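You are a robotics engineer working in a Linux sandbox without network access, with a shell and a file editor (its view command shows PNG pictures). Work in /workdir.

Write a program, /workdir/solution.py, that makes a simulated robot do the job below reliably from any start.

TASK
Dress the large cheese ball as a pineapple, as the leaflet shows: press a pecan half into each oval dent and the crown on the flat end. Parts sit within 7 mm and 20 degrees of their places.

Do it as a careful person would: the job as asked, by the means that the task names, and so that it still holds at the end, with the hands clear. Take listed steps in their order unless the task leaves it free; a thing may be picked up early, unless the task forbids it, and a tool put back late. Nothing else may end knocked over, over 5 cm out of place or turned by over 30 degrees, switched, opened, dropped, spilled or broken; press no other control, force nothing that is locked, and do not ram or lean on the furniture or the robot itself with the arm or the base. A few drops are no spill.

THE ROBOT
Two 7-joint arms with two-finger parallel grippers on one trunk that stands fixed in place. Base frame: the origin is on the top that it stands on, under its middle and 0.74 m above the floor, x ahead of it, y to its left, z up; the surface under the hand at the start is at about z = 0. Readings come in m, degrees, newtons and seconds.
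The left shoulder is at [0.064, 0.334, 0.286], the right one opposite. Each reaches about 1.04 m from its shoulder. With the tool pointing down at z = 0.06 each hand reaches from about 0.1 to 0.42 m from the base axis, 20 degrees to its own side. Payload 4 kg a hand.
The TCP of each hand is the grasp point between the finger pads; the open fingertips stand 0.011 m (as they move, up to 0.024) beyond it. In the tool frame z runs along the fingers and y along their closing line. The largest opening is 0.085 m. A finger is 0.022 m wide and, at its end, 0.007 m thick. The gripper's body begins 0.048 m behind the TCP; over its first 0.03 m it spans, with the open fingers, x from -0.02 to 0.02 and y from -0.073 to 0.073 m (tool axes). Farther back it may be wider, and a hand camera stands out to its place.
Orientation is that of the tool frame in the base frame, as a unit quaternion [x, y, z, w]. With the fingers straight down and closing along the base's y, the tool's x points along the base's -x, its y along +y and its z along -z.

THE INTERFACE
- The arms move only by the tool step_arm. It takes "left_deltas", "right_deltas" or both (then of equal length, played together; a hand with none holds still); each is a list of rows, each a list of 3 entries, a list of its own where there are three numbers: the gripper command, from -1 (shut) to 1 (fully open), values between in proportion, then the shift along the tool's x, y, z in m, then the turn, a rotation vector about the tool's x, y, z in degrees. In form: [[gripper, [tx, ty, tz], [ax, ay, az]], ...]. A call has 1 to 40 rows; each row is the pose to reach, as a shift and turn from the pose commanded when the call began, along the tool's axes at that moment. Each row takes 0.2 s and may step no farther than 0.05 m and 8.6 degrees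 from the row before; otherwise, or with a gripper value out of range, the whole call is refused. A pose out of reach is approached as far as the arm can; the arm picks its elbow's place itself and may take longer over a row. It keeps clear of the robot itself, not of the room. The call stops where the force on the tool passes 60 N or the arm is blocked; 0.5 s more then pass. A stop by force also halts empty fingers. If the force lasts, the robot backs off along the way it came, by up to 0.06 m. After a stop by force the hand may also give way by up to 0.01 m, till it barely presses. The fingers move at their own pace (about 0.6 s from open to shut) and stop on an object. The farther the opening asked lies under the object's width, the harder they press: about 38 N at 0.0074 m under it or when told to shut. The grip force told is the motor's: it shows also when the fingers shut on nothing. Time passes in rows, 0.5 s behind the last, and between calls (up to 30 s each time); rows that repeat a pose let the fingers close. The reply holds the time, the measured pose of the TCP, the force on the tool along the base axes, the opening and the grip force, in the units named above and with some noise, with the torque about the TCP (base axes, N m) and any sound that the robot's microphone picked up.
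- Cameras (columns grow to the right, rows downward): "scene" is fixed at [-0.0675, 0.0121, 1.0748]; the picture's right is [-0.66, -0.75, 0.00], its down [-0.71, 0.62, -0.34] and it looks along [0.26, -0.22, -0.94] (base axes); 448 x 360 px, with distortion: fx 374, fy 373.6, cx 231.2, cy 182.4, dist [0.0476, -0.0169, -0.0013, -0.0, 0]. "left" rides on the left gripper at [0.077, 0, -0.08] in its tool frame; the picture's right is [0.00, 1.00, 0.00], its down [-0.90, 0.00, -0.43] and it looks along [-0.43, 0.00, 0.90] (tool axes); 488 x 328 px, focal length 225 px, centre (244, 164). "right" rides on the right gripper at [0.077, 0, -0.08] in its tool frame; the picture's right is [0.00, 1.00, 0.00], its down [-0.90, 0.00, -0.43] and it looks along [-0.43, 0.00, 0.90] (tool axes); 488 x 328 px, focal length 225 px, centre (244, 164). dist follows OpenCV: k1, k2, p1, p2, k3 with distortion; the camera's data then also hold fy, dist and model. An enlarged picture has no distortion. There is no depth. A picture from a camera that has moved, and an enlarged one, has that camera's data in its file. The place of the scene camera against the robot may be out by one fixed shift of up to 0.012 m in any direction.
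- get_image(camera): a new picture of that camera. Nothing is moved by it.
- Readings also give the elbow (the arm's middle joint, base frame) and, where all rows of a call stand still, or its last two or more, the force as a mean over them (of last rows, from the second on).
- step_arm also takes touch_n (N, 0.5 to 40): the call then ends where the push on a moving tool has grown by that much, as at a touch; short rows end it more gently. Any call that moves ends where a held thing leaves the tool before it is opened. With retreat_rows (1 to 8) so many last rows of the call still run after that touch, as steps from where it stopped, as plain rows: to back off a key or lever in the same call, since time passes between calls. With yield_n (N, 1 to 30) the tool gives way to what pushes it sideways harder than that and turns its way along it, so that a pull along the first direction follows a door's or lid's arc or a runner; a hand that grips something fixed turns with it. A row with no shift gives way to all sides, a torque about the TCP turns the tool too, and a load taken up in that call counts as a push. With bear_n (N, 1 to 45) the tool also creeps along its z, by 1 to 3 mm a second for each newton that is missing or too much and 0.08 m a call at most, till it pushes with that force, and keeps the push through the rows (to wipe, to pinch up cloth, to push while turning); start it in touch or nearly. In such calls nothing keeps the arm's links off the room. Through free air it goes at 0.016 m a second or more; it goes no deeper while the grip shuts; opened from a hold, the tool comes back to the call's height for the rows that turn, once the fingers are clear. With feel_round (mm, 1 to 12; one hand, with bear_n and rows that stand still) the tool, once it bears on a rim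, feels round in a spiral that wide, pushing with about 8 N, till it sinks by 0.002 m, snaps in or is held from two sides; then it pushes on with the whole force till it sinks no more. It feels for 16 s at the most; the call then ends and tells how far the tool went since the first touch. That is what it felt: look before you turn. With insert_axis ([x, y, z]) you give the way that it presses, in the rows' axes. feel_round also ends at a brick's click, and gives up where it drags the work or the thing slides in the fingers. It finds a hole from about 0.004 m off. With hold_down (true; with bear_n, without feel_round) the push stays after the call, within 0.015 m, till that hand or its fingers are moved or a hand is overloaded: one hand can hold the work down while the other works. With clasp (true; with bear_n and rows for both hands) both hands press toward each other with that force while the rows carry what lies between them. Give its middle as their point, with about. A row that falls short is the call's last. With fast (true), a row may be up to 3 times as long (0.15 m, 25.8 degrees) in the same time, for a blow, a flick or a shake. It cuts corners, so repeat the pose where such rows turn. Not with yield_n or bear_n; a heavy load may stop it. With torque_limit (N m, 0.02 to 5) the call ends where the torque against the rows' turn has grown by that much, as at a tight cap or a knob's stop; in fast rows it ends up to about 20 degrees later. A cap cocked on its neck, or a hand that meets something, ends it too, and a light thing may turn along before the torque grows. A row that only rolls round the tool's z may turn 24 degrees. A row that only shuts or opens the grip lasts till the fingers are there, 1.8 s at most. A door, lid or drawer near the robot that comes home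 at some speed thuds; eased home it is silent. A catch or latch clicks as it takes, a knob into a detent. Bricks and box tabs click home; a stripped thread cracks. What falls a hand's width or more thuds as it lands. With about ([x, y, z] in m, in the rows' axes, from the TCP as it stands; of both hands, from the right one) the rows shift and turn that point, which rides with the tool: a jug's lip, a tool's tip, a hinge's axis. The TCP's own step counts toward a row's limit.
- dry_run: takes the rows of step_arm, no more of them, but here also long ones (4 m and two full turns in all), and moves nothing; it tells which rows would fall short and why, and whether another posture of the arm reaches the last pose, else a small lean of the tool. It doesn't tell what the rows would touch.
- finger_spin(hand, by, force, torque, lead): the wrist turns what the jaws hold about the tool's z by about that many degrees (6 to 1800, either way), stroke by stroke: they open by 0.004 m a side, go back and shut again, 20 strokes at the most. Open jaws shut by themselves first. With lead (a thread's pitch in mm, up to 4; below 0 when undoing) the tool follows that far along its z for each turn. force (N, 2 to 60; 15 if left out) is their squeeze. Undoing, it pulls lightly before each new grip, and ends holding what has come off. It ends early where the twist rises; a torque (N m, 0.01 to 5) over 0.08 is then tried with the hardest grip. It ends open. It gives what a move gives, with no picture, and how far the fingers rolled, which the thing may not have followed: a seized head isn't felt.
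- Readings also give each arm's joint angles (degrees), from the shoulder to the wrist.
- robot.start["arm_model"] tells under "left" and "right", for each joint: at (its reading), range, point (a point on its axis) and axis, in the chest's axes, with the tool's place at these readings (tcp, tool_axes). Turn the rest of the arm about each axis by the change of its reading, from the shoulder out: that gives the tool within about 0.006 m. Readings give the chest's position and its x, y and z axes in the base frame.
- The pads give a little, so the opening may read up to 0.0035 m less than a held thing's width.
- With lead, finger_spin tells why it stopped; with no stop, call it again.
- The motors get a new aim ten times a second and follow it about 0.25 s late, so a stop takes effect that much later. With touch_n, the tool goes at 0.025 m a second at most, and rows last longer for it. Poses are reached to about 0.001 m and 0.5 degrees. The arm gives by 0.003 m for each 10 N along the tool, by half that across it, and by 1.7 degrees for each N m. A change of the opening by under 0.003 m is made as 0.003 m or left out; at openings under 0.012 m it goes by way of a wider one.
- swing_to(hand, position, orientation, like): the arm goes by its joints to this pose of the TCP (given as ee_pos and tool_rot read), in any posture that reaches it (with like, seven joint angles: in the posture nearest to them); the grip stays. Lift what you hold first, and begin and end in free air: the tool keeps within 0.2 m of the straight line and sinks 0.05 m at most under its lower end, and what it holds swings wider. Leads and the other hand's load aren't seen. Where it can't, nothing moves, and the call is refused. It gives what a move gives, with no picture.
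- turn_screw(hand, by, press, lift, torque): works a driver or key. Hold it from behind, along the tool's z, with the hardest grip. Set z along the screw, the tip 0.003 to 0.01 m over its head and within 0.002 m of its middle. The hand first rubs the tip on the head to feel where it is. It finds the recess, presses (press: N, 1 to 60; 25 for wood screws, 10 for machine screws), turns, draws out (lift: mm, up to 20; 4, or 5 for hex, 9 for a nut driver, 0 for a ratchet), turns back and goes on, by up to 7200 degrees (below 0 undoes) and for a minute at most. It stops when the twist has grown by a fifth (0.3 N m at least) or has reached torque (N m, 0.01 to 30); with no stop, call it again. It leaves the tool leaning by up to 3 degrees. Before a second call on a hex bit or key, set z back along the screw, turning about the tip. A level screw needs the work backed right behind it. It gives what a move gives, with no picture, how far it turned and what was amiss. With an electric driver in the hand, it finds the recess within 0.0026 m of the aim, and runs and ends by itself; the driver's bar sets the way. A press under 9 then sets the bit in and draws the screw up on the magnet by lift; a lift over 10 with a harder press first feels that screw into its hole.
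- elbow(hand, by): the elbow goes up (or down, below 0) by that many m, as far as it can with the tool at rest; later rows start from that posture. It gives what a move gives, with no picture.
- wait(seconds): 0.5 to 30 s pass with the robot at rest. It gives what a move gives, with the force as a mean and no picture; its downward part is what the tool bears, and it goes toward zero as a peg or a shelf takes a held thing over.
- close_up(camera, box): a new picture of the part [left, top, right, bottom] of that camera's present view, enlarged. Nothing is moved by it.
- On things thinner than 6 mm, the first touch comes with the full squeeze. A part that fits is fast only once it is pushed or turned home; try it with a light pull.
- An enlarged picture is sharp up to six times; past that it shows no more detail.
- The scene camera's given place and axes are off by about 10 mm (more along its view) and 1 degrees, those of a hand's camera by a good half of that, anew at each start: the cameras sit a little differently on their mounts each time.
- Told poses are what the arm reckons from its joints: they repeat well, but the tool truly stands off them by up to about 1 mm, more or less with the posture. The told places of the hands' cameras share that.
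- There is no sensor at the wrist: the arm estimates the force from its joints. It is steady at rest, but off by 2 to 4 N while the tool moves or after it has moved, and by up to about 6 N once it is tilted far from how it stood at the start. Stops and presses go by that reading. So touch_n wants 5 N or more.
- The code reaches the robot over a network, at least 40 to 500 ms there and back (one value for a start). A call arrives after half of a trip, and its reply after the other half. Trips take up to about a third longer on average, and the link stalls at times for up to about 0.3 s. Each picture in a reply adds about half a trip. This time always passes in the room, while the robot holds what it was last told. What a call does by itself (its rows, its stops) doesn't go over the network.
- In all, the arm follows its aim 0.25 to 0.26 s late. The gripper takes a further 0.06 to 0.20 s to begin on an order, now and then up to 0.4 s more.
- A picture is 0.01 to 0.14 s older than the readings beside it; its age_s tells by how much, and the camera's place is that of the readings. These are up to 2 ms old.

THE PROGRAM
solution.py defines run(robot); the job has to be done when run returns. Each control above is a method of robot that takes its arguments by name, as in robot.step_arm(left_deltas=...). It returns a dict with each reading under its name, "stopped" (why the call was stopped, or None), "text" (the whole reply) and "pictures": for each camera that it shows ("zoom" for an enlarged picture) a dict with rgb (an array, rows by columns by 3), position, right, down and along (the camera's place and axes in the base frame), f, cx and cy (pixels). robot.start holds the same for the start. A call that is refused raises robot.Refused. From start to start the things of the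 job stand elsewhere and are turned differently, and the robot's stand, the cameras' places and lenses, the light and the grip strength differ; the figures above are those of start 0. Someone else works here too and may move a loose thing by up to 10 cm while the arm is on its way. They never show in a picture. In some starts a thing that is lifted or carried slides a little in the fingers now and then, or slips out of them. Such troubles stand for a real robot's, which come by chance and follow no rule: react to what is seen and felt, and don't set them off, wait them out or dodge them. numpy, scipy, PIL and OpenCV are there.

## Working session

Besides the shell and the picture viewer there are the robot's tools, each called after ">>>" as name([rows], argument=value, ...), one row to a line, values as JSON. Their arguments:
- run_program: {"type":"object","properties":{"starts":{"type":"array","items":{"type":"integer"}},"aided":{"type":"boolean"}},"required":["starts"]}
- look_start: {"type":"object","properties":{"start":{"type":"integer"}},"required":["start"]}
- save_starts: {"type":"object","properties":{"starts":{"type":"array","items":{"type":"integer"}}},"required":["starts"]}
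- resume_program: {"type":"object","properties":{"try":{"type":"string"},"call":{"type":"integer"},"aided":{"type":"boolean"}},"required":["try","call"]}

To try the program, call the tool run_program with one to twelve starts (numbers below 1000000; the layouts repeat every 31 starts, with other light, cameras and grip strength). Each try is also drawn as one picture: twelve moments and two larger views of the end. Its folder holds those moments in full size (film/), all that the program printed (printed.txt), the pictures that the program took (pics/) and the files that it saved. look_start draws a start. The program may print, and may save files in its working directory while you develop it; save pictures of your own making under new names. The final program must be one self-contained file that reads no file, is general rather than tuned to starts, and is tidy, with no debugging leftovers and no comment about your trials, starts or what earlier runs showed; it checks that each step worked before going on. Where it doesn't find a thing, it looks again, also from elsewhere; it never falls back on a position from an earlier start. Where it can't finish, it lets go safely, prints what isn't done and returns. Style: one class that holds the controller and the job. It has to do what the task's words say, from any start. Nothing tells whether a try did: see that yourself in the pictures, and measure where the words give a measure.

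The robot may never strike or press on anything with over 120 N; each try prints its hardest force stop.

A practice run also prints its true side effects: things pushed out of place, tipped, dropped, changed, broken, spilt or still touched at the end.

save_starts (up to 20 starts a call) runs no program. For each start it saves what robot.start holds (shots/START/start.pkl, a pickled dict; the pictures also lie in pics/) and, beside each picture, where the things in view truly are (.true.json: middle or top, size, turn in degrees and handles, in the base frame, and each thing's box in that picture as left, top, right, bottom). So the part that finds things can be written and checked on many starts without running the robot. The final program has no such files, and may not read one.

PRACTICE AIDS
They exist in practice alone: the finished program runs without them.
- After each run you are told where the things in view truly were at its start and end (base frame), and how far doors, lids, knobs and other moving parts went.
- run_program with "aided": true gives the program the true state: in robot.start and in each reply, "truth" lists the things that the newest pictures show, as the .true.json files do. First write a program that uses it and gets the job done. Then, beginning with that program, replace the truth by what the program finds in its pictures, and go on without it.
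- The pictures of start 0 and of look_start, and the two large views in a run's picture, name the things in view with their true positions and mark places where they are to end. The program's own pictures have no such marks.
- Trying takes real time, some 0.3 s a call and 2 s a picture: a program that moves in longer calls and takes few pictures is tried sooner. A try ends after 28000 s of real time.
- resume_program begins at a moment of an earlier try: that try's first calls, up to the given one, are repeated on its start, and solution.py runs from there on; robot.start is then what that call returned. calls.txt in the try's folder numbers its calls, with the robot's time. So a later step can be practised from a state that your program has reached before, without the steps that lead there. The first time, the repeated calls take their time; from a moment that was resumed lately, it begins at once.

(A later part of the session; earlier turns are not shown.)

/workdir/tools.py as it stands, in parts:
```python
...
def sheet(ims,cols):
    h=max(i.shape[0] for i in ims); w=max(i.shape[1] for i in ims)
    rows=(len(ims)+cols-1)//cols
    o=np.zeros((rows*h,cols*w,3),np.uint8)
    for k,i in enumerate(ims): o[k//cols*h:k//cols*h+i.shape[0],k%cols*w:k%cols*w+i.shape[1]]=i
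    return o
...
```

>>> run_program(starts=[124,125,126,127,128,129,130,131,132,133,134,135], aided=false)

```text
start 124: the program ran to its end; ended at 3157 s after 1978 calls; force stops 0; side effects: none; picture: runs/072_start124/film.png
truly, at the start (base frame, m): large cheese ball middle [0.361, -0.223, 0.029], turned -92.0 degrees; pecan half middle [0.399, -0.002, 0.005], turned -148.0 degrees; pecan half middle [0.337, -0.458, 0.013], turned 23.0 degrees; pecan half middle [0.371, 0.065, 0.009], turned -85.0 degrees; pecan half middle [0.166, -0.213, 0.005], turned -157.0 degrees; pecan half middle [0.448, 0.013, 0.005], turned 107.0 degrees; pecan half middle [0.503, -0.594, 0.005], turned -155.0 degrees; pecan half middle [0.415, 0.065, 0.005], turned 32.0 degrees; pecan half middle [0.504, -0.276, 0.005], turned -28.0 degrees; pecan half middle [0.359, 0.248, 0.005], turned 56.0 degrees; pecan half middle [0.127, -0.407, 0.005], turned -128.0 degrees; pecan half middle [0.5, -0.023, 0.005], turned 40.0 degrees; pecan half middle [0.188, -0.536, 0.005], turned -35.0 degrees; pecan half middle [0.188, -0.01, 0.005], turned 31.0 degrees; pecan half middle [0.37, -0.524, 0.013], turned -26.0 degrees; pineapple crown middle [0.498, -0.497, 0.05], turned 180.0 degrees
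truly, at the end (base frame, m): large cheese ball middle [0.36, -0.221, 0.029], turned -92.0 degrees; pecan half middle [0.334, -0.173, 0.057], turned -93.0 degrees; pecan half middle [0.414, -0.197, 0.045], turned 87.0 degrees; pecan half middle [0.309, -0.194, 0.046], turned 89.0 degrees; pecan half middle [0.31, -0.153, 0.043], turned -98.0 degrees; pecan half middle [0.363, -0.109, 0.048], turned 88.0 degrees; pecan half middle [0.389, -0.22, 0.055], turned -94.0 degrees; pecan half middle [0.362, -0.152, 0.059], turned 88.0 degrees; pecan half middle [0.416, -0.155, 0.042], turned -86.0 degrees; pecan half middle [0.361, -0.195, 0.061], turned 88.0 degrees; pecan half middle [0.391, -0.132, 0.05], turned -87.0 degrees; pecan half middle [0.389, -0.175, 0.057], turned 89.0 degrees; pecan half middle [0.334, -0.217, 0.056], turned 90.0 degrees; pecan half middle [0.359, -0.238, 0.056], turned 89.0 degrees; pecan half middle [0.336, -0.13, 0.051], turned -97.0 degrees; pineapple crown middle [0.359, -0.323, 0.051], turned 10.0 degrees
Setback: a pecan has left its place.
Setback: a pecan has left its place.
Setback: a pecan has left its place.

start 125: the program ran to its end; ended at 2999 s after 2064 calls; force stops 0; side effects: none; picture: runs/072_start125/film.png
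truly, at the start (base frame, m): large cheese ball middle [0.375, -0.21, 0.029], turned -90.0 degrees; pecan half middle [0.158, -0.129, 0.005], turned 64.0 degrees; pecan half middle [0.193, -0.576, 0.005], turned 174.0 degrees; pecan half middle [0.495, 0.14, 0.005], turned 52.0 degrees; pecan half middle [0.572, -0.474, 0.005], turned -88.0 degrees; pecan half middle [0.213, -0.121, 0.005], turned -14.0 degrees; pecan half middle [0.309, -0.706, 0.005], turned -74.0 degrees; pecan half middle [0.261, 0.075, 0.013], turned 71.0 degrees; pecan half middle [0.188, -0.253, 0.005], turned -95.0 degrees; pecan half middle [0.322, 0.073, 0.013], turned 143.0 degrees; pecan half middle [0.499, -0.104, 0.005], turned 82.0 degrees; pecan half middle [0.468, -0.607, 0.005], turned -30.0 degrees; pecan half middle [0.428, 0.24, 0.005], turned -180.0 degrees; pecan half middle [0.356, -0.555, 0.013], turned -49.0 degrees; pineapple crown middle [0.473, -0.508, 0.05], turned -117.0 degrees; leaflet middle [0.624, -0.215, 0.133], turned -91.0 degrees
truly, at the end (base frame, m): large cheese ball middle [0.375, -0.21, 0.029], turned -90.0 degrees; pecan half middle [0.402, -0.162, 0.057], turned 91.0 degrees; pecan half middle [0.402, -0.205, 0.056], turned -92.0 degrees; pecan half middle [0.376, -0.139, 0.059], turned 90.0 degrees; pecan half middle [0.322, -0.14, 0.042], turned 84.0 degrees; pecan half middle [0.402, -0.116, 0.05], turned 95.0 degrees; pecan half middle [0.345, -0.161, 0.057], turned 89.0 degrees; pecan half middle [0.375, -0.225, 0.056], turned 89.0 degrees; pecan half middle [0.322, -0.183, 0.045], turned 91.0 degrees; pecan half middle [0.375, -0.097, 0.048], turned 90.0 degrees; pecan half middle [0.347, -0.206, 0.055], turned 91.0 degrees; pecan half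 middle [0.347, -0.119, 0.05], turned 85.0 degrees; pecan half middle [0.427, -0.141, 0.042], turned 96.0 degrees; pecan half middle [0.375, -0.183, 0.061], turned -90.0 degrees; pecan half middle [0.427, -0.184, 0.045], turned -92.0 degrees; pineapple crown middle [0.375, -0.312, 0.05], turned 11.0 degrees
Setback: the pecan is not home in its dent.
Setback: a pecan has left its place.
Setback: a pecan has left its place.
Setback: a pecan has left its place.

start 126: the program ran to its end; ended at 2194 s after 1497 calls; force stops 0; side effects: none; picture: runs/072_start126/film.png
truly, at the start (base frame, m): large cheese ball middle [0.41, -0.126, 0.029], turned -92.0 degrees; pecan half middle [0.139, -0.019, 0.005], turned 138.0 degrees; pecan half middle [0.372, -0.347, 0.013], turned -18.0 degrees; pecan half middle [0.236, -0.1, 0.005], turned -174.0 degrees; pecan half middle [0.252, -0.034, 0.005], turned -105.0 degrees; pecan half middle [0.208, 0.068, 0.005], turned -3.0 degrees; pecan half middle [0.188, -0.188, 0.005], turned -149.0 degrees; pecan half middle [0.571, 0.143, 0.005], turned 51.0 degrees; pecan half middle [0.312, -0.605, 0.005], turned -168.0 degrees; pecan half middle [0.441, 0.172, 0.005], turned -85.0 degrees; pecan half middle [0.402, -0.395, 0.013], turned 105.0 degrees; pecan half middle [0.489, 0.163, 0.005], turned 138.0 degrees; pecan half middle [0.173, -0.303, 0.005], turned 3.0 degrees; pecan half middle [0.373, 0.127, 0.005], turned 50.0 degrees; pecan half middle [0.25, -0.527, 0.009], turned 126.0 degrees; pineapple crown middle [0.616, -0.377, 0.05], turned 178.0 degrees
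truly, at the end (base frame, m): large cheese ball middle [0.409, -0.126, 0.029], turned -92.0 degrees; pecan half middle [0.359, -0.056, 0.042], turned 82.0 degrees; pecan half middle [0.385, -0.031, 0.05], turned 83.0 degrees; pecan half middle [0.462, -0.1, 0.046], turned -93.0 degrees; pecan half middle [0.382, -0.077, 0.057], turned -93.0 degrees; pecan half middle [0.407, -0.147, 0.055], turned 89.0 degrees; pecan half middle [0.412, -0.012, 0.047], turned -92.0 degrees; pecan half middle [0.464, -0.059, 0.042], turned 94.0 degrees; pecan half middle [0.436, -0.12, 0.056], turned -94.0 degrees; pecan half middle [0.41, -0.099, 0.061], turned -93.0 degrees; pecan half middle [0.382, -0.119, 0.056], turned -90.0 degrees; pecan half middle [0.411, -0.056, 0.059], turned 88.0 degrees; pecan half middle [0.358, -0.099, 0.045], turned -91.0 degrees; pecan half middle [0.437, -0.079, 0.058], turned 89.0 degrees; pecan half middle [0.439, -0.036, 0.051], turned -87.0 degrees; pineapple crown middle [0.406, -0.227, 0.051], turned 144.0 degrees
Setback: no free way for the right arm.

start 127: the program ran to its end; ended at 3158 s after 1883 calls; force stops 0; side effects: none; picture: runs/072_start127/film.png
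truly, at the start (base frame, m): large cheese ball middle [0.275, -0.21, 0.029], turned -90.0 degrees; pecan half middle [0.127, -0.085, 0.005], turned -48.0 degrees; pecan half middle [0.297, -0.562, 0.013], turned 124.0 degrees; pecan half middle [0.144, 0.249, 0.009], turned 103.0 degrees; pecan half middle [0.227, -0.501, 0.013], turned 154.0 degrees; pecan half middle [0.187, 0.232, 0.013], turned -48.0 degrees; pecan half middle [-0.001, -0.396, 0.005], turned -12.0 degrees; pecan half middle [0.419, 0.07, 0.005], turned -153.0 degrees; pecan half middle [0.119, -0.27, 0.005], turned -87.0 degrees; pecan half middle [0.161, 0.043, 0.009], turned 0.0 degrees; pecan half middle [0.315, 0.008, 0.005], turned -7.0 degrees; pecan half middle [0.405, -0.422, 0.005], turned 156.0 degrees; pecan half middle [0.47, 0.063, 0.005], turned 96.0 degrees; pecan half middle [0.41, -0.233, 0.005], turned 31.0 degrees; pineapple crown middle [0.498, -0.555, 0.05], turned -20.0 degrees; leaflet middle [0.544, -0.21, 0.133], turned -91.0 degrees
truly, at the end (base frame, m): large cheese ball middle [0.275, -0.209, 0.029], turned -90.0 degrees; pecan half middle [0.304, -0.206, 0.055], turned -93.0 degrees; pecan half middle [0.248, -0.115, 0.05], turned -95.0 degrees; pecan half middle [0.222, -0.184, 0.045], turned -89.0 degrees; pecan half middle [0.327, -0.14, 0.042], turned -84.0 degrees; pecan half middle [0.275, -0.183, 0.061], turned -90.0 degrees; pecan half middle [0.327, -0.182, 0.045], turned -91.0 degrees; pecan half middle [0.275, -0.097, 0.048], turned -90.0 degrees; pecan half middle [0.302, -0.119, 0.051], turned 95.0 degrees; pecan half middle [0.304, -0.161, 0.057], turned 91.0 degrees; pecan half middle [0.275, -0.139, 0.059], turned 90.0 degrees; pecan half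 middle [0.247, -0.162, 0.057], turned -91.0 degrees; pecan half middle [0.223, -0.139, 0.042], turned -96.0 degrees; pecan half middle [0.275, -0.227, 0.056], turned 90.0 degrees; pecan half middle [0.247, -0.204, 0.056], turned -88.0 degrees; pineapple crown middle [0.275, -0.312, 0.05], turned -147.0 degrees
Setback: swing refused: it found no way there; nothing moved.

start 128: the program ran to its end; ended at 2608 s after 1666 calls; force stops 0; side effects: none; picture: runs/072_start128/film.png
truly, at the start (base frame, m): large cheese ball middle [0.342, -0.123, 0.029], turned -47.0 degrees; pecan half middle [0.225, 0.085, 0.005], turned 131.0 degrees; pecan half middle [0.096, 0.058, 0.013], turned -114.0 degrees; pecan half middle [0.504, -0.332, 0.013], turned 100.0 degrees; pecan half middle [0.195, 0.04, 0.005], turned -127.0 degrees; pecan half middle [0.565, -0.264, 0.013], turned -6.0 degrees; pecan half middle [0.165, 0.153, 0.013], turned -135.0 degrees; pecan half middle [0.45, -0.437, 0.005], turned -66.0 degrees; pecan half middle [0.006, 0.192, 0.01], turned -88.0 degrees; pecan half middle [0.589, -0.538, 0.005], turned -128.0 degrees; pecan half middle [0.054, 0.212, 0.013], turned 128.0 degrees; pecan half middle [0.309, -0.297, 0.005], turned -33.0 degrees; pecan half middle [0.407, 0.032, 0.005], turned -28.0 degrees; pecan half middle [0.565, -0.119, 0.005], turned -38.0 degrees; pineapple crown middle [0.682, -0.275, 0.05], turned -26.0 degrees; leaflet middle [0.531, 0.096, 0.133], turned -44.0 degrees
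truly, at the end (base frame, m): large cheese ball middle [0.341, -0.123, 0.029], turned -46.0 degrees; pecan half middle [0.289, -0.107, 0.057], turned 132.0 degrees; pecan half middle [0.256, -0.109, 0.042], turned 128.0 degrees; pecan half middle [0.332, -0.037, 0.042], turned -41.0 degrees; pecan half middle [0.26, -0.076, 0.051], turned 128.0 degrees; pecan half middle [0.3, -0.039, 0.051], turned 138.0 degrees; pecan half middle [0.329, -0.07, 0.057], turned -46.0 degrees; pecan half middle [0.323, -0.103, 0.061], turned 133.0 degrees; pecan half middle [0.264, -0.04, 0.047], turned 133.0 degrees; pecan half middle [0.358, -0.101, 0.056], turned 131.0 degrees; pecan half middle [0.294, -0.072, 0.059], turned -47.0 degrees; pecan half middle [0.353, -0.135, 0.056], turned 134.0 degrees; pecan half middle [0.361, -0.068, 0.045], turned 132.0 degrees; pecan half middle [0.318, -0.139, 0.056], turned -45.0 degrees; pecan half middle [0.284, -0.139, 0.046], turned 135.0 degrees; pineapple crown middle [0.41, -0.197, 0.052], turned -33.0 degrees
Setback: it slipped out of the fingers.
Setback: it slipped out of the fingers.
Setback: a pecan has left its place.

start 129: the program ran to its end; ended at 4579 s after 2868 calls; force stops 0; side effects: none; picture: runs/072_start129/film.png
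truly, at the start (base frame, m): large cheese ball middle [0.191, 0.047, 0.029], turned -88.0 degrees; pecan half middle [0.397, 0.115, 0.005], turned 16.0 degrees; pecan half middle [0.275, -0.314, 0.013], turned 171.0 degrees; pecan half middle [0.317, 0.323, 0.013], turned -179.0 degrees; pecan half middle [0.315, -0.233, 0.009], turned 11.0 degrees; pecan half middle [0.27, 0.48, 0.013], turned 152.0 degrees; pecan half middle [0.374, -0.342, 0.005], turned 9.0 degrees; pecan half middle [0.398, 0.067, 0.005], turned -23.0 degrees; pecan half middle [0.357, -0.045, 0.005], turned -118.0 degrees; pecan half middle [0.233, 0.443, 0.013], turned 178.0 degrees; pecan half middle [0.395, -0.11, 0.005], turned 6.0 degrees; pecan half middle [0.348, 0.18, 0.005], turned -99.0 degrees; pecan half middle [0.174, -0.291, 0.013], turned 14.0 degrees; pecan half middle [0.315, 0.438, 0.013], turned 1.0 degrees; pecan half middle [0.382, -0.226, 0.005], turned 88.0 degrees; pineapple crown middle [0.265, -0.459, 0.05], turned 65.0 degrees
truly, at the end (base frame, m): large cheese ball middle [0.191, 0.048, 0.029], turned -88.0 degrees; pecan half middle [0.218, 0.053, 0.055], turned 89.0 degrees; pecan half middle [0.192, 0.032, 0.056], turned -89.0 degrees; pecan half middle [0.216, 0.139, 0.05], turned -83.0 degrees; pecan half middle [0.217, 0.097, 0.057], turned 93.0 degrees; pecan half middle [0.19, 0.074, 0.061], turned 92.0 degrees; pecan half middle [0.188, 0.118, 0.059], turned 92.0 degrees; pecan half middle [0.243, 0.076, 0.045], turned -89.0 degrees; pecan half middle [0.138, 0.07, 0.045], turned -87.0 degrees; pecan half middle [0.136, 0.114, 0.042], turned 86.0 degrees; pecan half middle [0.147, 0.096, 0.053], turned 80.0 degrees; pecan half middle [0.161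, 0.137, 0.051], turned 87.0 degrees; pecan half middle [0.241, 0.118, 0.042], turned 98.0 degrees; pecan half middle [0.163, 0.051, 0.055], turned -86.0 degrees; pecan half middle [0.187, 0.161, 0.047], turned 91.0 degrees; pineapple crown middle [0.194, -0.054, 0.051], turned 2.0 degrees
Setback: a pecan has left its place.
Setback: a pecan has left its place.
Setback: its shape is not seen clearly.
Setback: no grip fits the pecan.
Setback: it is not under the hand.
Setback: its shape is not seen clearly.
Setback: its shape is not seen clearly.
Setback: its shape is not seen clearly.
Setback: something lies in the dent.
Setback: it slipped out of the fingers.
Setback: its shape is not seen clearly.
Setback: something lies in the dent.
Setback: something lies in the dent.
Setback: something lies in the dent.
Setback: something lies in the dent.
Setback: its shape is not seen clearly.
Setback: its shape is not seen clearly.
Setback: its shape is not seen clearly.
Setback: its shape is not seen clearly.
Setback: its shape is not seen clearly.
Setback: its shape is not seen clearly.
Setback: no loose pecan is seen.
Setback: it is not where it was seen.
Setback: its shape is not seen clearly.
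Setback: its shape is not seen clearly.
Setback: its shape is not seen clearly.
Setback: its shape is not seen clearly.
Setback: it is not where it was seen.
Setback: it is not where it was seen.
Setback: its shape is not seen clearly.
Setback: its shape is not seen clearly.
Setback: it is not where it was seen.
Setback: it is not where it was seen.
Setback: its shape is not seen clearly.
Setback: its shape is not seen clearly.
Setback: its shape is not seen clearly.
Setback: it is not where it was seen.
Setback: its shape is not seen clearly.
Setback: its shape is not seen clearly.
Setback: its shape is not seen clearly.
Setback: its shape is not seen clearly.
Setback: its shape is not seen clearly.
Setback: its shape is not seen clearly.
Setback: its shape is not seen clearly.
Setback: its shape is not seen clearly.
Setback: its shape is not seen clearly.
Setback: its shape is not seen clearly.
Setback: its shape is not seen clearly.
Setback: its shape is not seen clearly.
Not done: no pecan sits in dents [6].
Not done: the crown does not sit on the flat end.

start 130: the program ran to its end; ended at 2404 s after 1595 calls; force stops 0; side effects: none; picture: runs/072_start130/film.png
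truly, at the start (base frame, m): large cheese ball middle [0.364, -0.215, 0.029], turned -92.0 degrees; pecan half middle [0.311, 0.234, 0.005], turned 55.0 degrees; pecan half middle [0.433, 0.017, 0.005], turned -12.0 degrees; pecan half middle [0.466, -0.586, 0.005], turned 122.0 degrees; pecan half middle [0.508, 0.219, 0.005], turned -83.0 degrees; pecan half middle [0.487, -0.446, 0.005], turned -56.0 degrees; pecan half middle [0.209, 0.034, 0.013], turned -145.0 degrees; pecan half middle [0.497, -0.159, 0.005], turned -86.0 degrees; pecan half middle [0.3, 0.147, 0.013], turned -38.0 degrees; pecan half middle [0.441, -0.436, 0.005], turned 79.0 degrees; pecan half middle [0.502, 0.025, 0.005], turned -146.0 degrees; pecan half middle [0.344, -0.566, 0.013], turned -131.0 degrees; pecan half middle [0.485, 0.111, 0.005], turned 85.0 degrees; pecan half middle [0.182, -0.33, 0.005], turned -179.0 degrees; pineapple crown middle [0.567, -0.478, 0.05], turned 58.0 degrees; pecan board middle [0.34, -0.53, 0.004], turned -90.0 degrees
truly, at the end (base frame, m): large cheese ball middle [0.362, -0.214, 0.029], turned -92.0 degrees; pecan half middle [0.365, -0.144, 0.059], turned 88.0 degrees; pecan half middle [0.312, -0.187, 0.046], turned -91.0 degrees; pecan half middle [0.418, -0.148, 0.042], turned -86.0 degrees; pecan half middle [0.39, -0.21, 0.056], turned 86.0 degrees; pecan half middle [0.364, -0.187, 0.061], turned -92.0 degrees; pecan half middle [0.339, -0.124, 0.051], turned 83.0 degrees; pecan half middle [0.391, -0.168, 0.057], turned -91.0 degrees; pecan half middle [0.312, -0.145, 0.042], turned 82.0 degrees; pecan half middle [0.362, -0.232, 0.056], turned 88.0 degrees; pecan half middle [0.416, -0.191, 0.045], turned 87.0 degrees; pecan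 half middle [0.338, -0.166, 0.058], turned -93.0 degrees; pecan half middle [0.394, -0.124, 0.05], turned -87.0 degrees; pecan half middle [0.367, -0.102, 0.048], turned 88.0 degrees; pecan half middle [0.337, -0.21, 0.056], turned -90.0 degrees; pineapple crown middle [0.36, -0.315, 0.051], turned 1.0 degrees
Setback: it slipped out of the fingers.
Setback: it is not where it was seen.
Setback: a pecan has left its place.
Setback: a pecan has left its place.
Setback: a pecan has left its place.

start 131: the program ran to its end; ended at 3283 s after 2005 calls; force stops 0; side effects: none; picture: runs/072_start131/film.png
truly, at the start (base frame, m): large cheese ball middle [0.349, -0.163, 0.029], turned -92.0 degrees; pecan half middle [0.276, 0.054, 0.005], turned -166.0 degrees; pecan half middle [0.305, -0.439, 0.013], turned 132.0 degrees; pecan half middle [0.216, 0.265, 0.011], turned 68.0 degrees; pecan half middle [0.375, 0.169, 0.005], turned -169.0 degrees; pecan half middle [0.202, -0.298, 0.005], turned -137.0 degrees; pecan half middle [0.122, -0.088, 0.005], turned 76.0 degrees; pecan half middle [0.436, 0.052, 0.005], turned 96.0 degrees; pecan half middle [0.342, -0.532, 0.013], turned -66.0 degrees; pecan half middle [0.229, 0.18, 0.013], turned 70.0 degrees; pecan half middle [0.271, 0.253, 0.013], turned 171.0 degrees; pecan half middle [0.426, -0.458, 0.005], turned 149.0 degrees; pineapple crown middle [0.446, -0.564, 0.05], turned -98.0 degrees; leaflet middle [0.586, -0.045, 0.133], turned -92.0 degrees; pecan board middle [0.29, -0.48, 0.004], turned -90.0 degrees
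truly, at the end (base frame, m): large cheese ball middle [0.349, -0.163, 0.029], turned -92.0 degrees; pecan half middle [0.404, -0.096, 0.042], turned -86.0 degrees; pecan half middle [0.403, -0.138, 0.045], turned -93.0 degrees; pecan half middle [0.325, -0.072, 0.051], turned 84.0 degrees; pecan half middle [0.3, -0.09, 0.042], turned 82.0 degrees; pecan half middle [0.352, -0.093, 0.059], turned 89.0 degrees; pecan half middle [0.298, -0.134, 0.045], turned 90.0 degrees; pecan half middle [0.379, -0.074, 0.051], turned 93.0 degrees; pecan half middle [0.353, -0.05, 0.048], turned 89.0 degrees; pecan half middle [0.322, -0.158, 0.056], turned 91.0 degrees; pecan half middle [0.324, -0.114, 0.057], turned 88.0 degrees; pecan half middle [0.349, -0.181, 0.055], turned -91.0 degrees; pecan half middle [0.379, -0.116, 0.057], turned 89.0 degrees; pecan half middle [0.351, -0.136, 0.061], turned 88.0 degrees; pecan half middle [0.378, -0.159, 0.055], turned 87.0 degrees; pineapple crown middle [0.346, -0.263, 0.053], turned -161.0 degrees
Setback: a pecan has left its place.
Setback: a pecan has left its place.
Setback: a pecan has left its place.
Setback: nowhere to park the right arm.

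start 132: the program ran to its end; ended at 2259 s after 1544 calls; force stops 0; side effects: none; picture: runs/072_start132/film.png
truly, at the start (base frame, m): large cheese ball middle [0.342, -0.159, 0.029], turned -80.0 degrees; pecan half middle [0.297, 0.227, 0.013], turned 7.0 degrees; pecan half middle [0.456, -0.453, 0.005], turned 12.0 degrees; pecan half middle [0.484, 0.12, 0.005], turned -171.0 degrees; pecan half middle [0.384, 0.179, 0.005], turned -64.0 degrees; pecan half middle [0.272, -0.404, 0.013], turned 164.0 degrees; pecan half middle [0.364, 0.335, 0.005], turned -164.0 degrees; pecan half middle [0.236, -0.667, 0.005], turned -172.0 degrees; pecan half middle [0.527, 0.226, 0.005], turned -5.0 degrees; pecan half middle [0.446, -0.4, 0.005], turned 71.0 degrees; pecan half middle [0.149, -0.216, 0.005], turned -153.0 degrees; pecan half middle [0.281, -0.593, 0.009], turned 2.0 degrees; pecan half middle [0.183, -0.103, 0.005], turned 71.0 degrees; pecan half middle [0.2, -0.553, 0.013], turned -136.0 degrees; pineapple crown middle [0.383, -0.475, 0.05], turned -56.0 degrees; leaflet middle [0.598, -0.176, 0.133], turned -90.0 degrees
truly, at the end (base frame, m): large cheese ball middle [0.342, -0.158, 0.029], turned -80.0 degrees; pecan half middle [0.331, -0.09, 0.059], turned -80.0 degrees; pecan half middle [0.286, -0.143, 0.045], turned 102.0 degrees; pecan half middle [0.323, -0.048, 0.048], turned -80.0 degrees; pecan half middle [0.3, -0.077, 0.051], turned -85.0 degrees; pecan half middle [0.344, -0.177, 0.056], turned -79.0 degrees; pecan half middle [0.382, -0.082, 0.042], turned -74.0 degrees; pecan half middle [0.279, -0.1, 0.043], turned 94.0 degrees; pecan half middle [0.368, -0.15, 0.056], turned -83.0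 degrees; pecan half middle [0.338, -0.133, 0.061], turned -80.0 degrees; pecan half middle [0.39, -0.125, 0.045], turned 99.0 degrees; pecan half middle [0.361, -0.108, 0.057], turned -79.0 degrees; pecan half middle [0.314, -0.159, 0.055], turned -78.0 degrees; pecan half middle [0.307, -0.117, 0.057], turned 99.0 degrees; pecan half middle [0.354, -0.065, 0.051], turned -75.0 degrees; pineapple crown middle [0.36, -0.259, 0.051], turned -5.0 degrees
Setback: it slipped out of the fingers.
Setback: it slipped out of the fingers.
Setback: a pecan has left its place.

start 133: the program ran to its end; ended at 2691 s after 1642 calls; force stops 0; side effects: none; picture: runs/072_start133/film.png
truly, at the start (base frame, m): large cheese ball middle [0.275, -0.21, 0.029], turned -90.0 degrees; pecan half middle [0.113, -0.148, 0.005], turned 123.0 degrees; pecan half middle [0.058, -0.533, 0.005], turned -80.0 degrees; pecan half middle [0.119, -0.202, 0.005], turned 125.0 degrees; pecan half middle [0.258, -0.618, 0.011], turned -137.0 degrees; pecan half middle [0.344, 0.048, 0.005], turned 76.0 degrees; pecan half middle [0.132, -0.577, 0.005], turned 143.0 degrees; pecan half middle [0.079, 0.191, 0.005], turned -92.0 degrees; pecan half middle [-0.02, -0.307, 0.005], turned -64.0 degrees; pecan half middle [0.051, -0.152, 0.005], turned 89.0 degrees; pecan half middle [0.289, -0.681, 0.005], turned 25.0 degrees; pecan half middle [0.249, 0.06, 0.013], turned -146.0 degrees; pecan half middle [0.047, -0.205, 0.005], turned 161.0 degrees; pecan half middle [0.462, 0.037, 0.005], turned 8.0 degrees; pecan half middle [0.184, -0.452, 0.013], turned 79.0 degrees; pineapple crown middle [0.391, -0.575, 0.05], turned 20.0 degrees
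truly, at the end (base frame, m): large cheese ball middle [0.275, -0.209, 0.029], turned -90.0 degrees; pecan half middle [0.223, -0.14, 0.042], turned -96.0 degrees; pecan half middle [0.327, -0.14, 0.042], turned -84.0 degrees; pecan half middle [0.303, -0.117, 0.05], turned -85.0 degrees; pecan half middle [0.248, -0.119, 0.051], turned 85.0 degrees; pecan half middle [0.302, -0.162, 0.057], turned 91.0 degrees; pecan half middle [0.328, -0.184, 0.045], turned -91.0 degrees; pecan half middle [0.275, -0.182, 0.061], turned 90.0 degrees; pecan half middle [0.248, -0.204, 0.056], turned 92.0 degrees; pecan half middle [0.247, -0.161, 0.057], turned 89.0 degrees; pecan half middle [0.275, -0.138, 0.059], turned 90.0 degrees; pecan half middle [0.275, -0.096, 0.047], turned -90.0 degrees; pecan half middle [0.302, -0.204, 0.056], turned -92.0 degrees; pecan half middle [0.222, -0.184, 0.045], turned 91.0 degrees; pineapple crown middle [0.277, -0.31, 0.052], turned 0.0 degrees; pecan board middle [0.256, -0.52, 0.004], turned -90.0 degrees
Setback: a pecan has left its place.

start 134: the program ran to its end; ended at 2687 s after 1487 calls; force stops 0; side effects: none; picture: runs/072_start134/film.png
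truly, at the start (base frame, m): large cheese ball middle [0.361, -0.084, 0.029], turned -46.0 degrees; pecan half middle [0.708, -0.132, 0.005], turned 125.0 degrees; pecan half middle [0.284, -0.23, 0.005], turned -95.0 degrees; pecan half middle [0.321, -0.49, 0.005], turned 110.0 degrees; pecan half middle [0.277, 0.179, 0.005], turned -38.0 degrees; pecan half middle [0.37, -0.469, 0.005], turned 127.0 degrees; pecan half middle [0.13, -0.156, 0.005], turned 63.0 degrees; pecan half middle [0.612, -0.461, 0.009], turned 50.0 degrees; pecan half middle [0.082, -0.04, 0.005], turned 146.0 degrees; pecan half middle [0.731, -0.286, 0.005], turned -161.0 degrees; pecan half middle [0.05, 0.181, 0.013], turned 160.0 degrees; pecan half middle [0.594, -0.308, 0.013], turned -15.0 degrees; pecan half middle [0.15, 0.032, 0.013], turned -5.0 degrees; pecan half middle [0.236, -0.37, 0.005], turned -71.0 degrees; pineapple crown middle [0.617, -0.234, 0.05], turned -167.0 degrees; leaflet middle [0.524, 0.064, 0.133], turned -46.0 degrees
truly, at the end (base frame, m): large cheese ball middle [0.358, -0.084, 0.029], turned -46.0 degrees; pecan half middle [0.31, -0.034, 0.059], turned -47.0 degrees; pecan half middle [0.379, -0.03, 0.045], turned 132.0 degrees; pecan half middle [0.336, -0.1, 0.056], turned 135.0 degrees; pecan half middle [0.369, -0.096, 0.056], turned 134.0 degrees; pecan half middle [0.345, -0.031, 0.057], turned -46.0 degrees; pecan half middle [0.28, -0.003, 0.048], turned 133.0 degrees; pecan half middle [0.375, -0.062, 0.055], turned 132.0 degrees; pecan half middle [0.316, 0.001, 0.05], turned 138.0 degrees; pecan half middle [0.303, -0.101, 0.046], turned 135.0 degrees; pecan half middle [0.275, -0.035, 0.051], turned -52.0 degrees; pecan half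 middle [0.34, -0.065, 0.061], turned 134.0 degrees; pecan half middle [0.349, 0.002, 0.042], turned -40.0 degrees; pecan half middle [0.305, -0.068, 0.057], turned 133.0 degrees; pecan half middle [0.274, -0.071, 0.043], turned -52.0 degrees; pineapple crown middle [0.43, -0.156, 0.052], turned 177.0 degrees
Setback: the fingers closed on nothing.

start 135: the program ran to its end; ended at 2054 s after 1451 calls; force stops 0; side effects: none; picture: runs/072_start135/film.png
truly, at the start (base frame, m): large cheese ball middle [0.383, -0.127, 0.029], turned -90.0 degrees; pecan half middle [0.218, -0.129, 0.005], turned -164.0 degrees; pecan half middle [0.208, -0.21, 0.005], turned 5.0 degrees; pecan half middle [0.196, 0.012, 0.005], turned 155.0 degrees; pecan half middle [0.279, -0.506, 0.009], turned 179.0 degrees; pecan half middle [0.33, 0.183, 0.013], turned 165.0 degrees; pecan half middle [0.508, -0.397, 0.005], turned 84.0 degrees; pecan half middle [0.253, -0.562, 0.005], turned 102.0 degrees; pecan half middle [0.142, -0.028, 0.005], turned -149.0 degrees; pecan half middle [0.173, -0.457, 0.005], turned -59.0 degrees; pecan half middle [0.342, 0.231, 0.013], turned -134.0 degrees; pecan half middle [0.512, -0.34, 0.005], turned -101.0 degrees; pecan half middle [0.482, 0.172, 0.005], turned -146.0 degrees; pecan half middle [0.337, -0.463, 0.013], turned 4.0 degrees; pineapple crown middle [0.591, -0.397, 0.05], turned 101.0 degrees; leaflet middle [0.61, -0.087, 0.133], turned -92.0 degrees
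truly, at the end (base frame, m): large cheese ball middle [0.382, -0.127, 0.029], turned -90.0 degrees; pecan half middle [0.41, -0.123, 0.055], turned -92.0 degrees; pecan half middle [0.354, -0.078, 0.057], turned 89.0 degrees; pecan half middle [0.409, -0.078, 0.057], turned -90.0 degrees; pecan half middle [0.435, -0.101, 0.045], turned -92.0 degrees; pecan half middle [0.382, -0.143, 0.056], turned -90.0 degrees; pecan half middle [0.331, -0.055, 0.042], turned -97.0 degrees; pecan half middle [0.382, -0.101, 0.061], turned -91.0 degrees; pecan half middle [0.355, -0.122, 0.056], turned -89.0 degrees; pecan half middle [0.331, -0.1, 0.046], turned -89.0 degrees; pecan half middle [0.436, -0.059, 0.041], turned 95.0 degrees; pecan half middle [0.382, -0.057, 0.059], turned -90.0 degrees; pecan half middle [0.356, -0.035, 0.051], turned 84.0 degrees; pecan half middle [0.383, -0.013, 0.047], turned -90.0 degrees; pecan half middle [0.411, -0.036, 0.05], turned 95.0 degrees; pineapple crown middle [0.383, -0.228, 0.052], turned -72.0 degrees
```

```bash
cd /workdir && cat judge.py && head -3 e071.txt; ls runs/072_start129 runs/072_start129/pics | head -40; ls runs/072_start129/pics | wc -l
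```

```text
"""judge.py FILE: lines 'start: bx by yaw | x y z yaw; ... | cx cy cz' in mm -> errors"""
import sys, numpy as np
from sol_core import *
d=PineappleDresser.__new__(PineappleDresser)
for l in open(sys.argv[1]):
    if ':' not in l: continue
    n,r=l.split(':'); b,p,c=r.split('|'); b=np.array(b.split(),float); c=np.array(c.split(),float)/1e3
    P=np.array([q.split() for q in p.split(';')],float); d.platter=(np.r_[b[:2]/1e3,0],d.turn('z',b[2])); out=[]; worst=[0,0]
    for i in range(14):
        pl,R=d.pecan_place(i); e=np.linalg.norm(P[:,:3]/1e3-pl,axis=1); k=e.argmin()
        if e[k]>.02: out.append('-'); continue
        y=abs((P[k,3]-d.heading(R[:,0])+90)%180-90); out.append('%.0f'%(1e3*e[k])); worst=[max(worst[0],1e3*e[k]),max(worst[1],y)]
    s=d.on_ball(SEAT); print(n,' '.join(out),'| worst %.1f mm %.0f deg | crown'%tuple(worst),((c-s[0])@s[1]*1e3).round(1))
112: 366 -208 -91 | 339 -158 57 88;341 -116 51 84;394 -160 57 90;367 -95 48 89;367 -138 59 89;315 -138 43 -97;420 -140 41 95;396 -118 50 -86;394 -203 55 -93;419 -183 45 88;366 -223 56 89;315 -180 46 -89;366 -181 61 -90;340 -203 56 -89 | 366 -309 52
113: 332 -158 -90 | 360 -153 55 -92;384 -89 42 96;360 -67 50 95;332 -89 59 -90;359 -111 57 -89;280 -132 46 92;306 -154 56 -88;333 -175 56 -90;385 -131 45 89;280 -89 43 -95;332 -132 61 90;306 -67 51 86;305 -111 57 -90;331 -46 48 -90 | 334 -260 50
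114: 345 -150 -93 | 318 -146 55 -91;294 -122 46 -92;352 -36 47 -93;373 -147 55 85;320 -102 57 86;295 -81 42 -99;376 -104 57 -92;350 -78 59 87;376 -60 50 92;345 -166 56 -93;400 -85 43 93;348 -123 61 -93;398 -128 45 -94;323 -61 51 -98 | 341 -252 52
runs/072_start129:
calls.txt
film
film.png
pics
printed.txt
solution.py

runs/072_start129/pics:
000_left.json
000_left.png
000_right.json
000_right.png
000_scene.json
000_scene.png
006_right.json
006_right.png
007_zoom.json
007_zoom.png
009_right.json
009_right.png
010_zoom.json
010_zoom.png
016_right.json
016_right.png
017_zoom.json
017_zoom.png
019_right.json
019_right.png
020_zoom.json
020_zoom.png
029_left.json
029_left.png
030_zoom.json
030_zoom.png
032_left.json
032_left.png
033_zoom.json
033_zoom.png
039_left.json
1904
```

View /workdir/runs/072_start129/film.png

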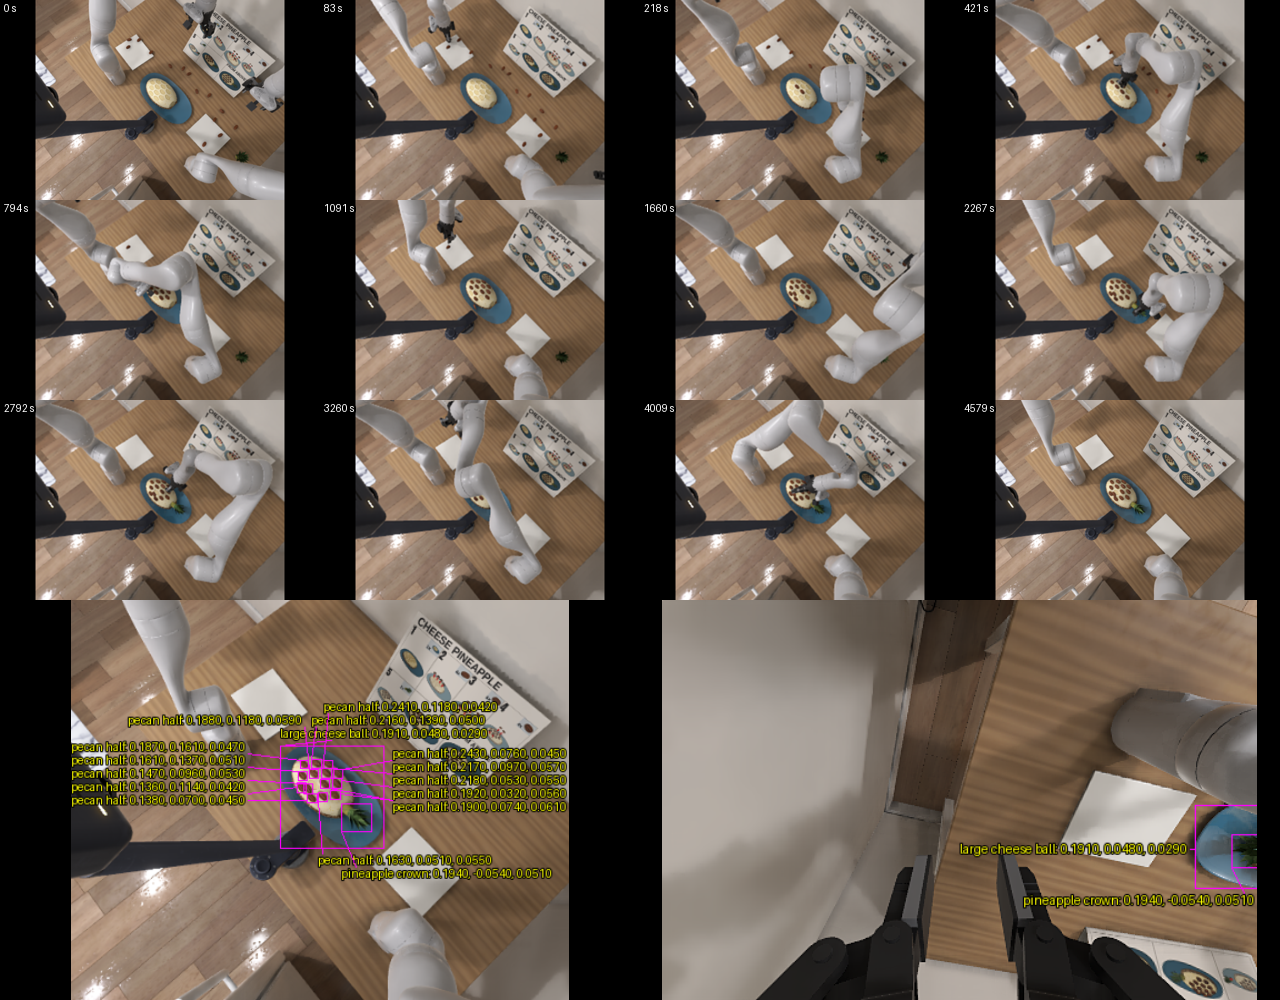

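```bash
cd /workdir && cat > e072.txt <<'E'
124: 360 -221 -92 | 334 -173 57 -93;414 -197 45 87;309 -194 46 89;310 -153 43 -98;363 -109 48 88;389 -220 55 -94;362 -152 59 88;416 -155 42 -86;361 -195 61 88;391 -132 50 -87;389 -175 57 89;334 -217 56 90;359 -238 56 89;336 -130 51 -97 | 359 -323 51
125: 375 -210 -90 | 402 -162 57 91;402 -205 56 -92;376 -139 59 90;322 -140 42 84;402 -116 50 95;345 -161 57 89;375 -225 56 89;322 -183 45 91;375 -97 48 90;347 -206 55 91;347 -119 50 85;427 -141 42 96;375 -183 61 -90;427 -184 45 -92 | 375 -312 50
126: 409 -126 -92 | 359 -56 42 82;385 -31 50 83;462 -100 46 -93;382 -77 57 -93;407 -147 55 89;412 -12 47 -92;464 -59 42 94;436 -120 56 -94;410 -99 61 -93;382 -119 56 -90;411 -56 59 88;358 -99 45 -91;437 -79 58 89;439 -36 51 -87 | 406 -227 51
127: 275 -209 -90 | 304 -206 55 -93;248 -115 50 -95;222 -184 45 -89;327 -140 42 -84;275 -183 61 -90;327 -182 45 -91;275 -97 48 -90;302 -119 51 95;304 -161 57 91;275 -139 59 90;247 -162 57 -91;223 -139 42 -96;275 -227 56 90;247 -204 56 -88 | 275 -312 50
128: 341 -123 -46 | 289 -107 57 132;256 -109 42 128;332 -37 42 -41;260 -76 51 128;300 -39 51 138;329 -70 57 -46;323 -103 61 133;264 -40 47 133;358 -101 56 131;294 -72 59 -47;353 -135 56 134;361 -68 45 132;318 -139 56 -45;284 -139 46 135 | 410 -197 52
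129: 191 48 -88 | 218 53 55 89;192 32 56 -89;216 139 50 -83;217 97 57 93;190 74 61 92;188 118 59 92;243 76 45 -89;138 70 45 -87;136 114 42 86;147 96 53 80;161 137 51 87;241 118 42 98;163 51 55 -86;187 161 47 91 | 194 -54 51
130: 362 -214 -92 | 365 -144 59 88;312 -187 46 -91;418 -148 42 -86;390 -210 56 86;364 -187 61 -92;339 -124 51 83;391 -168 57 -91;312 -145 42 82;362 -232 56 88;416 -191 45 87;338 -166 58 -93;394 -124 50 -87;367 -102 48 88;337 -210 56 -90 | 360 -315 51
131: 349 -163 -92 | 404 -96 42 -86;403 -138 45 -93;325 -72 51 84;300 -90 42 82;352 -93 59 89;298 -134 45 90;379 -74 51 93;353 -50 48 89;322 -158 56 91;324 -114 57 88;349 -181 55 -91;379 -116 57 89;351 -136 61 88;378 -159 55 87 | 346 -263 53
132: 342 -158 -80 | 331 -90 59 -80;286 -143 45 102;323 -48 48 -80;300 -77 51 -85;344 -177 56 -79;382 -82 42 -74;279 -100 43 94;368 -150 56 -83;338 -133 61 -80;390 -125 45 99;361 -108 57 -79;314 -159 55 -78;307 -117 57 99;354 -65 51 -75 | 360 -259 51
133: 275 -209 -90 | 223 -140 42 -96;327 -140 42 -84;303 -117 50 -85;248 -119 51 85;302 -162 57 91;328 -184 45 -91;275 -182 61 90;248 -204 56 92;247 -161 57 89;275 -138 59 90;275 -96 47 -90;302 -204 56 -92;222 -184 45 91 ;0 0 0 0| 277 -310 52
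134: 358 -84 -46 | 310 -34 59 -47;379 -30 45 132;336 -100 56 135;369 -96 56 134;345 -31 57 -46;280 -3 48 133;375 -62 55 132;316 1 50 138;303 -101 46 135;275 -35 51 -52;340 -65 61 134;349 2 42 -40;305 -68 57 133;274 -71 43 -52 | 430 -156 52
135: 382 -127 -90 | 410 -123 55 -92;354 -78 57 89;409 -78 57 -90;435 -101 45 -92;382 -143 56 -90;331 -55 42 -97;382 -101 61 -91;355 -122 56 -89;331 -100 46 -89;436 -59 41 95;382 -57 59 -90;356 -35 51 84;383 -13 47 -90;411 -36 50 95 | 383 -228 52
E
python3 judge.py e072.txt; cat runs/072_start129/printed.txt | head -20; ls runs/072_start129/pics/*.png | wc -l;  tail -3 runs/072_start129/calls.txt
```

```text
124 1 1 1 1 0 1 3 1 1 1 2 1 3 2 | worst 2.8 mm 1 deg | crown [-0.2  2.6 48.3]
125 2 3 2 2 1 4 1 1 4 2 2 3 1 3 | worst 4.3 mm 1 deg | crown [ 0.7 -0.  47.8]
126 2 2 4 3 2 2 3 2 1 4 3 1 2 1 | worst 4.4 mm 1 deg | crown [-0.6  0.5 47.5]
127 1 2 1 1 2 1 2 1 1 4 2 2 1 2 | worst 4.3 mm 1 deg | crown [ 1.2 -0.  48.7]
128 2 2 1 3 1 1 0 1 2 2 2 3 2 1 | worst 2.9 mm 1 deg | crown [-1.4 -1.8 48.1]
129 1 2 1 2 1 16 1 1 1 1 2 2 1 2 | worst 15.9 mm 11 deg | crown [-0.1 -0.6 48.4]
130 2 2 1 1 0 2 1 2 2 1 2 0 3 2 | worst 2.5 mm 0 deg | crown [-0.6  1.5 47.5]
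131 2 2 1 2 2 1 2 0 1 1 3 2 2 3 | worst 3.3 mm 1 deg | crown [-2.9  0.5 47.7]
132 0 1 2 1 1 0 1 1 1 3 3 2 2 1 | worst 2.7 mm 1 deg | crown [ 0.2  0.2 48.9]
133 2 3 - 2 0 1 1 1 2 1 2 2 1 1 | worst 2.7 mm 0 deg | crown [-1.5  2.  48. ]
134 1 1 1 1 0 1 1 0 2 4 2 1 2 0 | worst 3.6 mm 1 deg | crown [-1.1  1.8 48.7]
135 1 2 1 3 2 2 1 1 2 3 2 2 3 4 | worst 4.0 mm 1 deg | crown [-1.5  1.  48. ]
Setback: a pecan has left its place.
Setback: a pecan has left its place.
Setback: its shape is not seen clearly.
Setback: no grip fits the pecan.
Setback: it is not under the hand.
Setback: its shape is not seen clearly.
Setback: its shape is not seen clearly.
Setback: its shape is not seen clearly.
Setback: something lies in the dent.
Setback: it slipped out of the fingers.
Setback: its shape is not seen clearly.
Setback: something lies in the dent.
Setback: something lies in the dent.
Setback: something lies in the dent.
Setback: something lies in the dent.
Setback: its shape is not seen clearly.
Setback: its shape is not seen clearly.
Setback: its shape is not seen clearly.
Setback: its shape is not seen clearly.
Setback: its shape is not seen clearly.
952
2866 4573.5 s swing_to
2867 4575.5 s swing_to
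2868 4578.4 s swing_to
```

View /workdir/runs/072_start133/film.png

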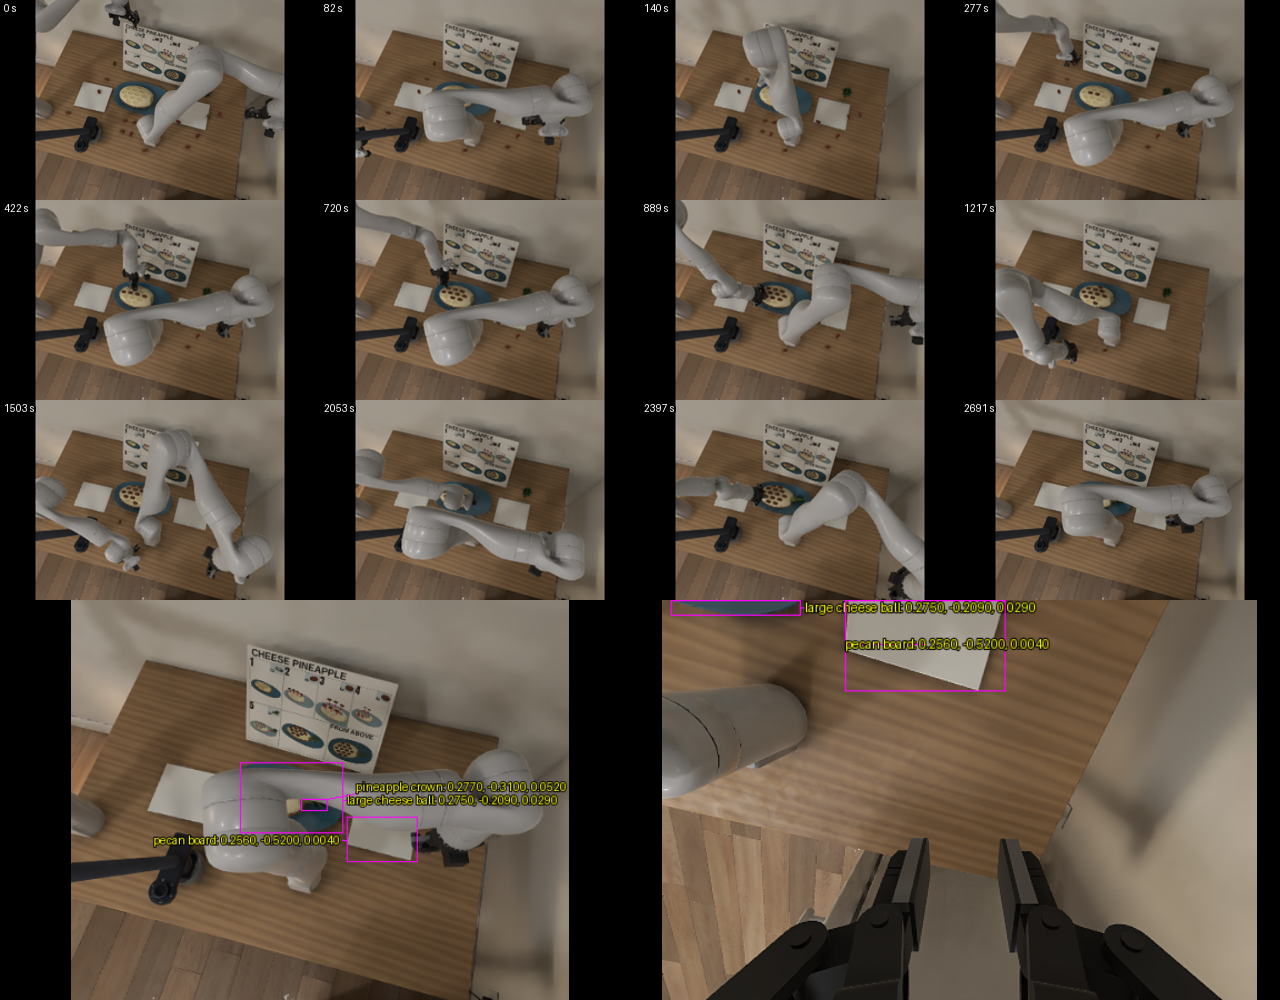

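```bash
cd /workdir && cat > pv.py <<'E'
import glob,cv2,sys,json,numpy as np
from tools import sheet
def files(run): return sorted(glob.glob(f'/workdir/runs/{run}/pics/*.png'),key=lambda f:int(f.split('/')[-1].split('_')[0]))
def pshow(fs,cols=5,out='v/a.png',w=300):
    ims=[]
    for f in fs:
        im=cv2.imread(f); im=cv2.resize(im,(w,int(w*im.shape[0]/im.shape[1])),interpolation=cv2.INTER_AREA)
        cv2.putText(im,f.split('/')[-1][:-4],(3,14),0,0.5,(0,0,255),1); ims.append(im)
    cv2.imwrite(out,sheet(ims,cols))
E
python3 - <<'E'
from pv import *
f=files('072_start133'); pshow(f[-28:-18],5,'v/a.png',300)
f=files('072_start129')
calls=[l.split() for l in open('runs/072_start129/calls.txt')]
T={int(c[0]):float(c[1]) for c in calls if c[0].isdigit()}
for x in f[::25]:
    n=int(x.split('/')[-1].split('_')[0]); print(n,T.get(n),end='; ')
print(open(f[100][:-3]+'json').read())
E
```

```text
0 None; 96 167.0; 225 360.0; 357 556.8; 486 749.3; 615 943.9; 759 1168.5; 900 1364.1; 975 1478.1; 1084 1663.2; 1138 1749.6; 1197 1850.2; 1277 1976.3; 1340 2067.2; 1403 2163.4; 1478 2286.7; 1617 2562.3; 1700 2695.1; 1820 2865.6; 1970 3094.6; 2018 3195.5; 2087 3334.0; 2164 3539.9; 2245 3664.0; 2293 3758.2; 2356 3828.9; 2407 3886.8; 2448 3943.4; 2488 3991.9; 2530 4055.3; 2571 4118.2; 2618 4193.9; 2668 4271.7; 2713 4340.2; 2762 4421.0; 2806 4482.9; 2852 4547.5; 2902 None; 2949 None; {"position": [0.2859, 0.3771, 0.1869], "right": [-0.4721, 0.8116, -0.3445], "down": [0.7934, 0.5614, 0.2353], "along": [0.3843, -0.1622, -0.9089], "f": 225.0, "cx": 244.0, "cy": 164.0, "age_s": 0.121}
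```

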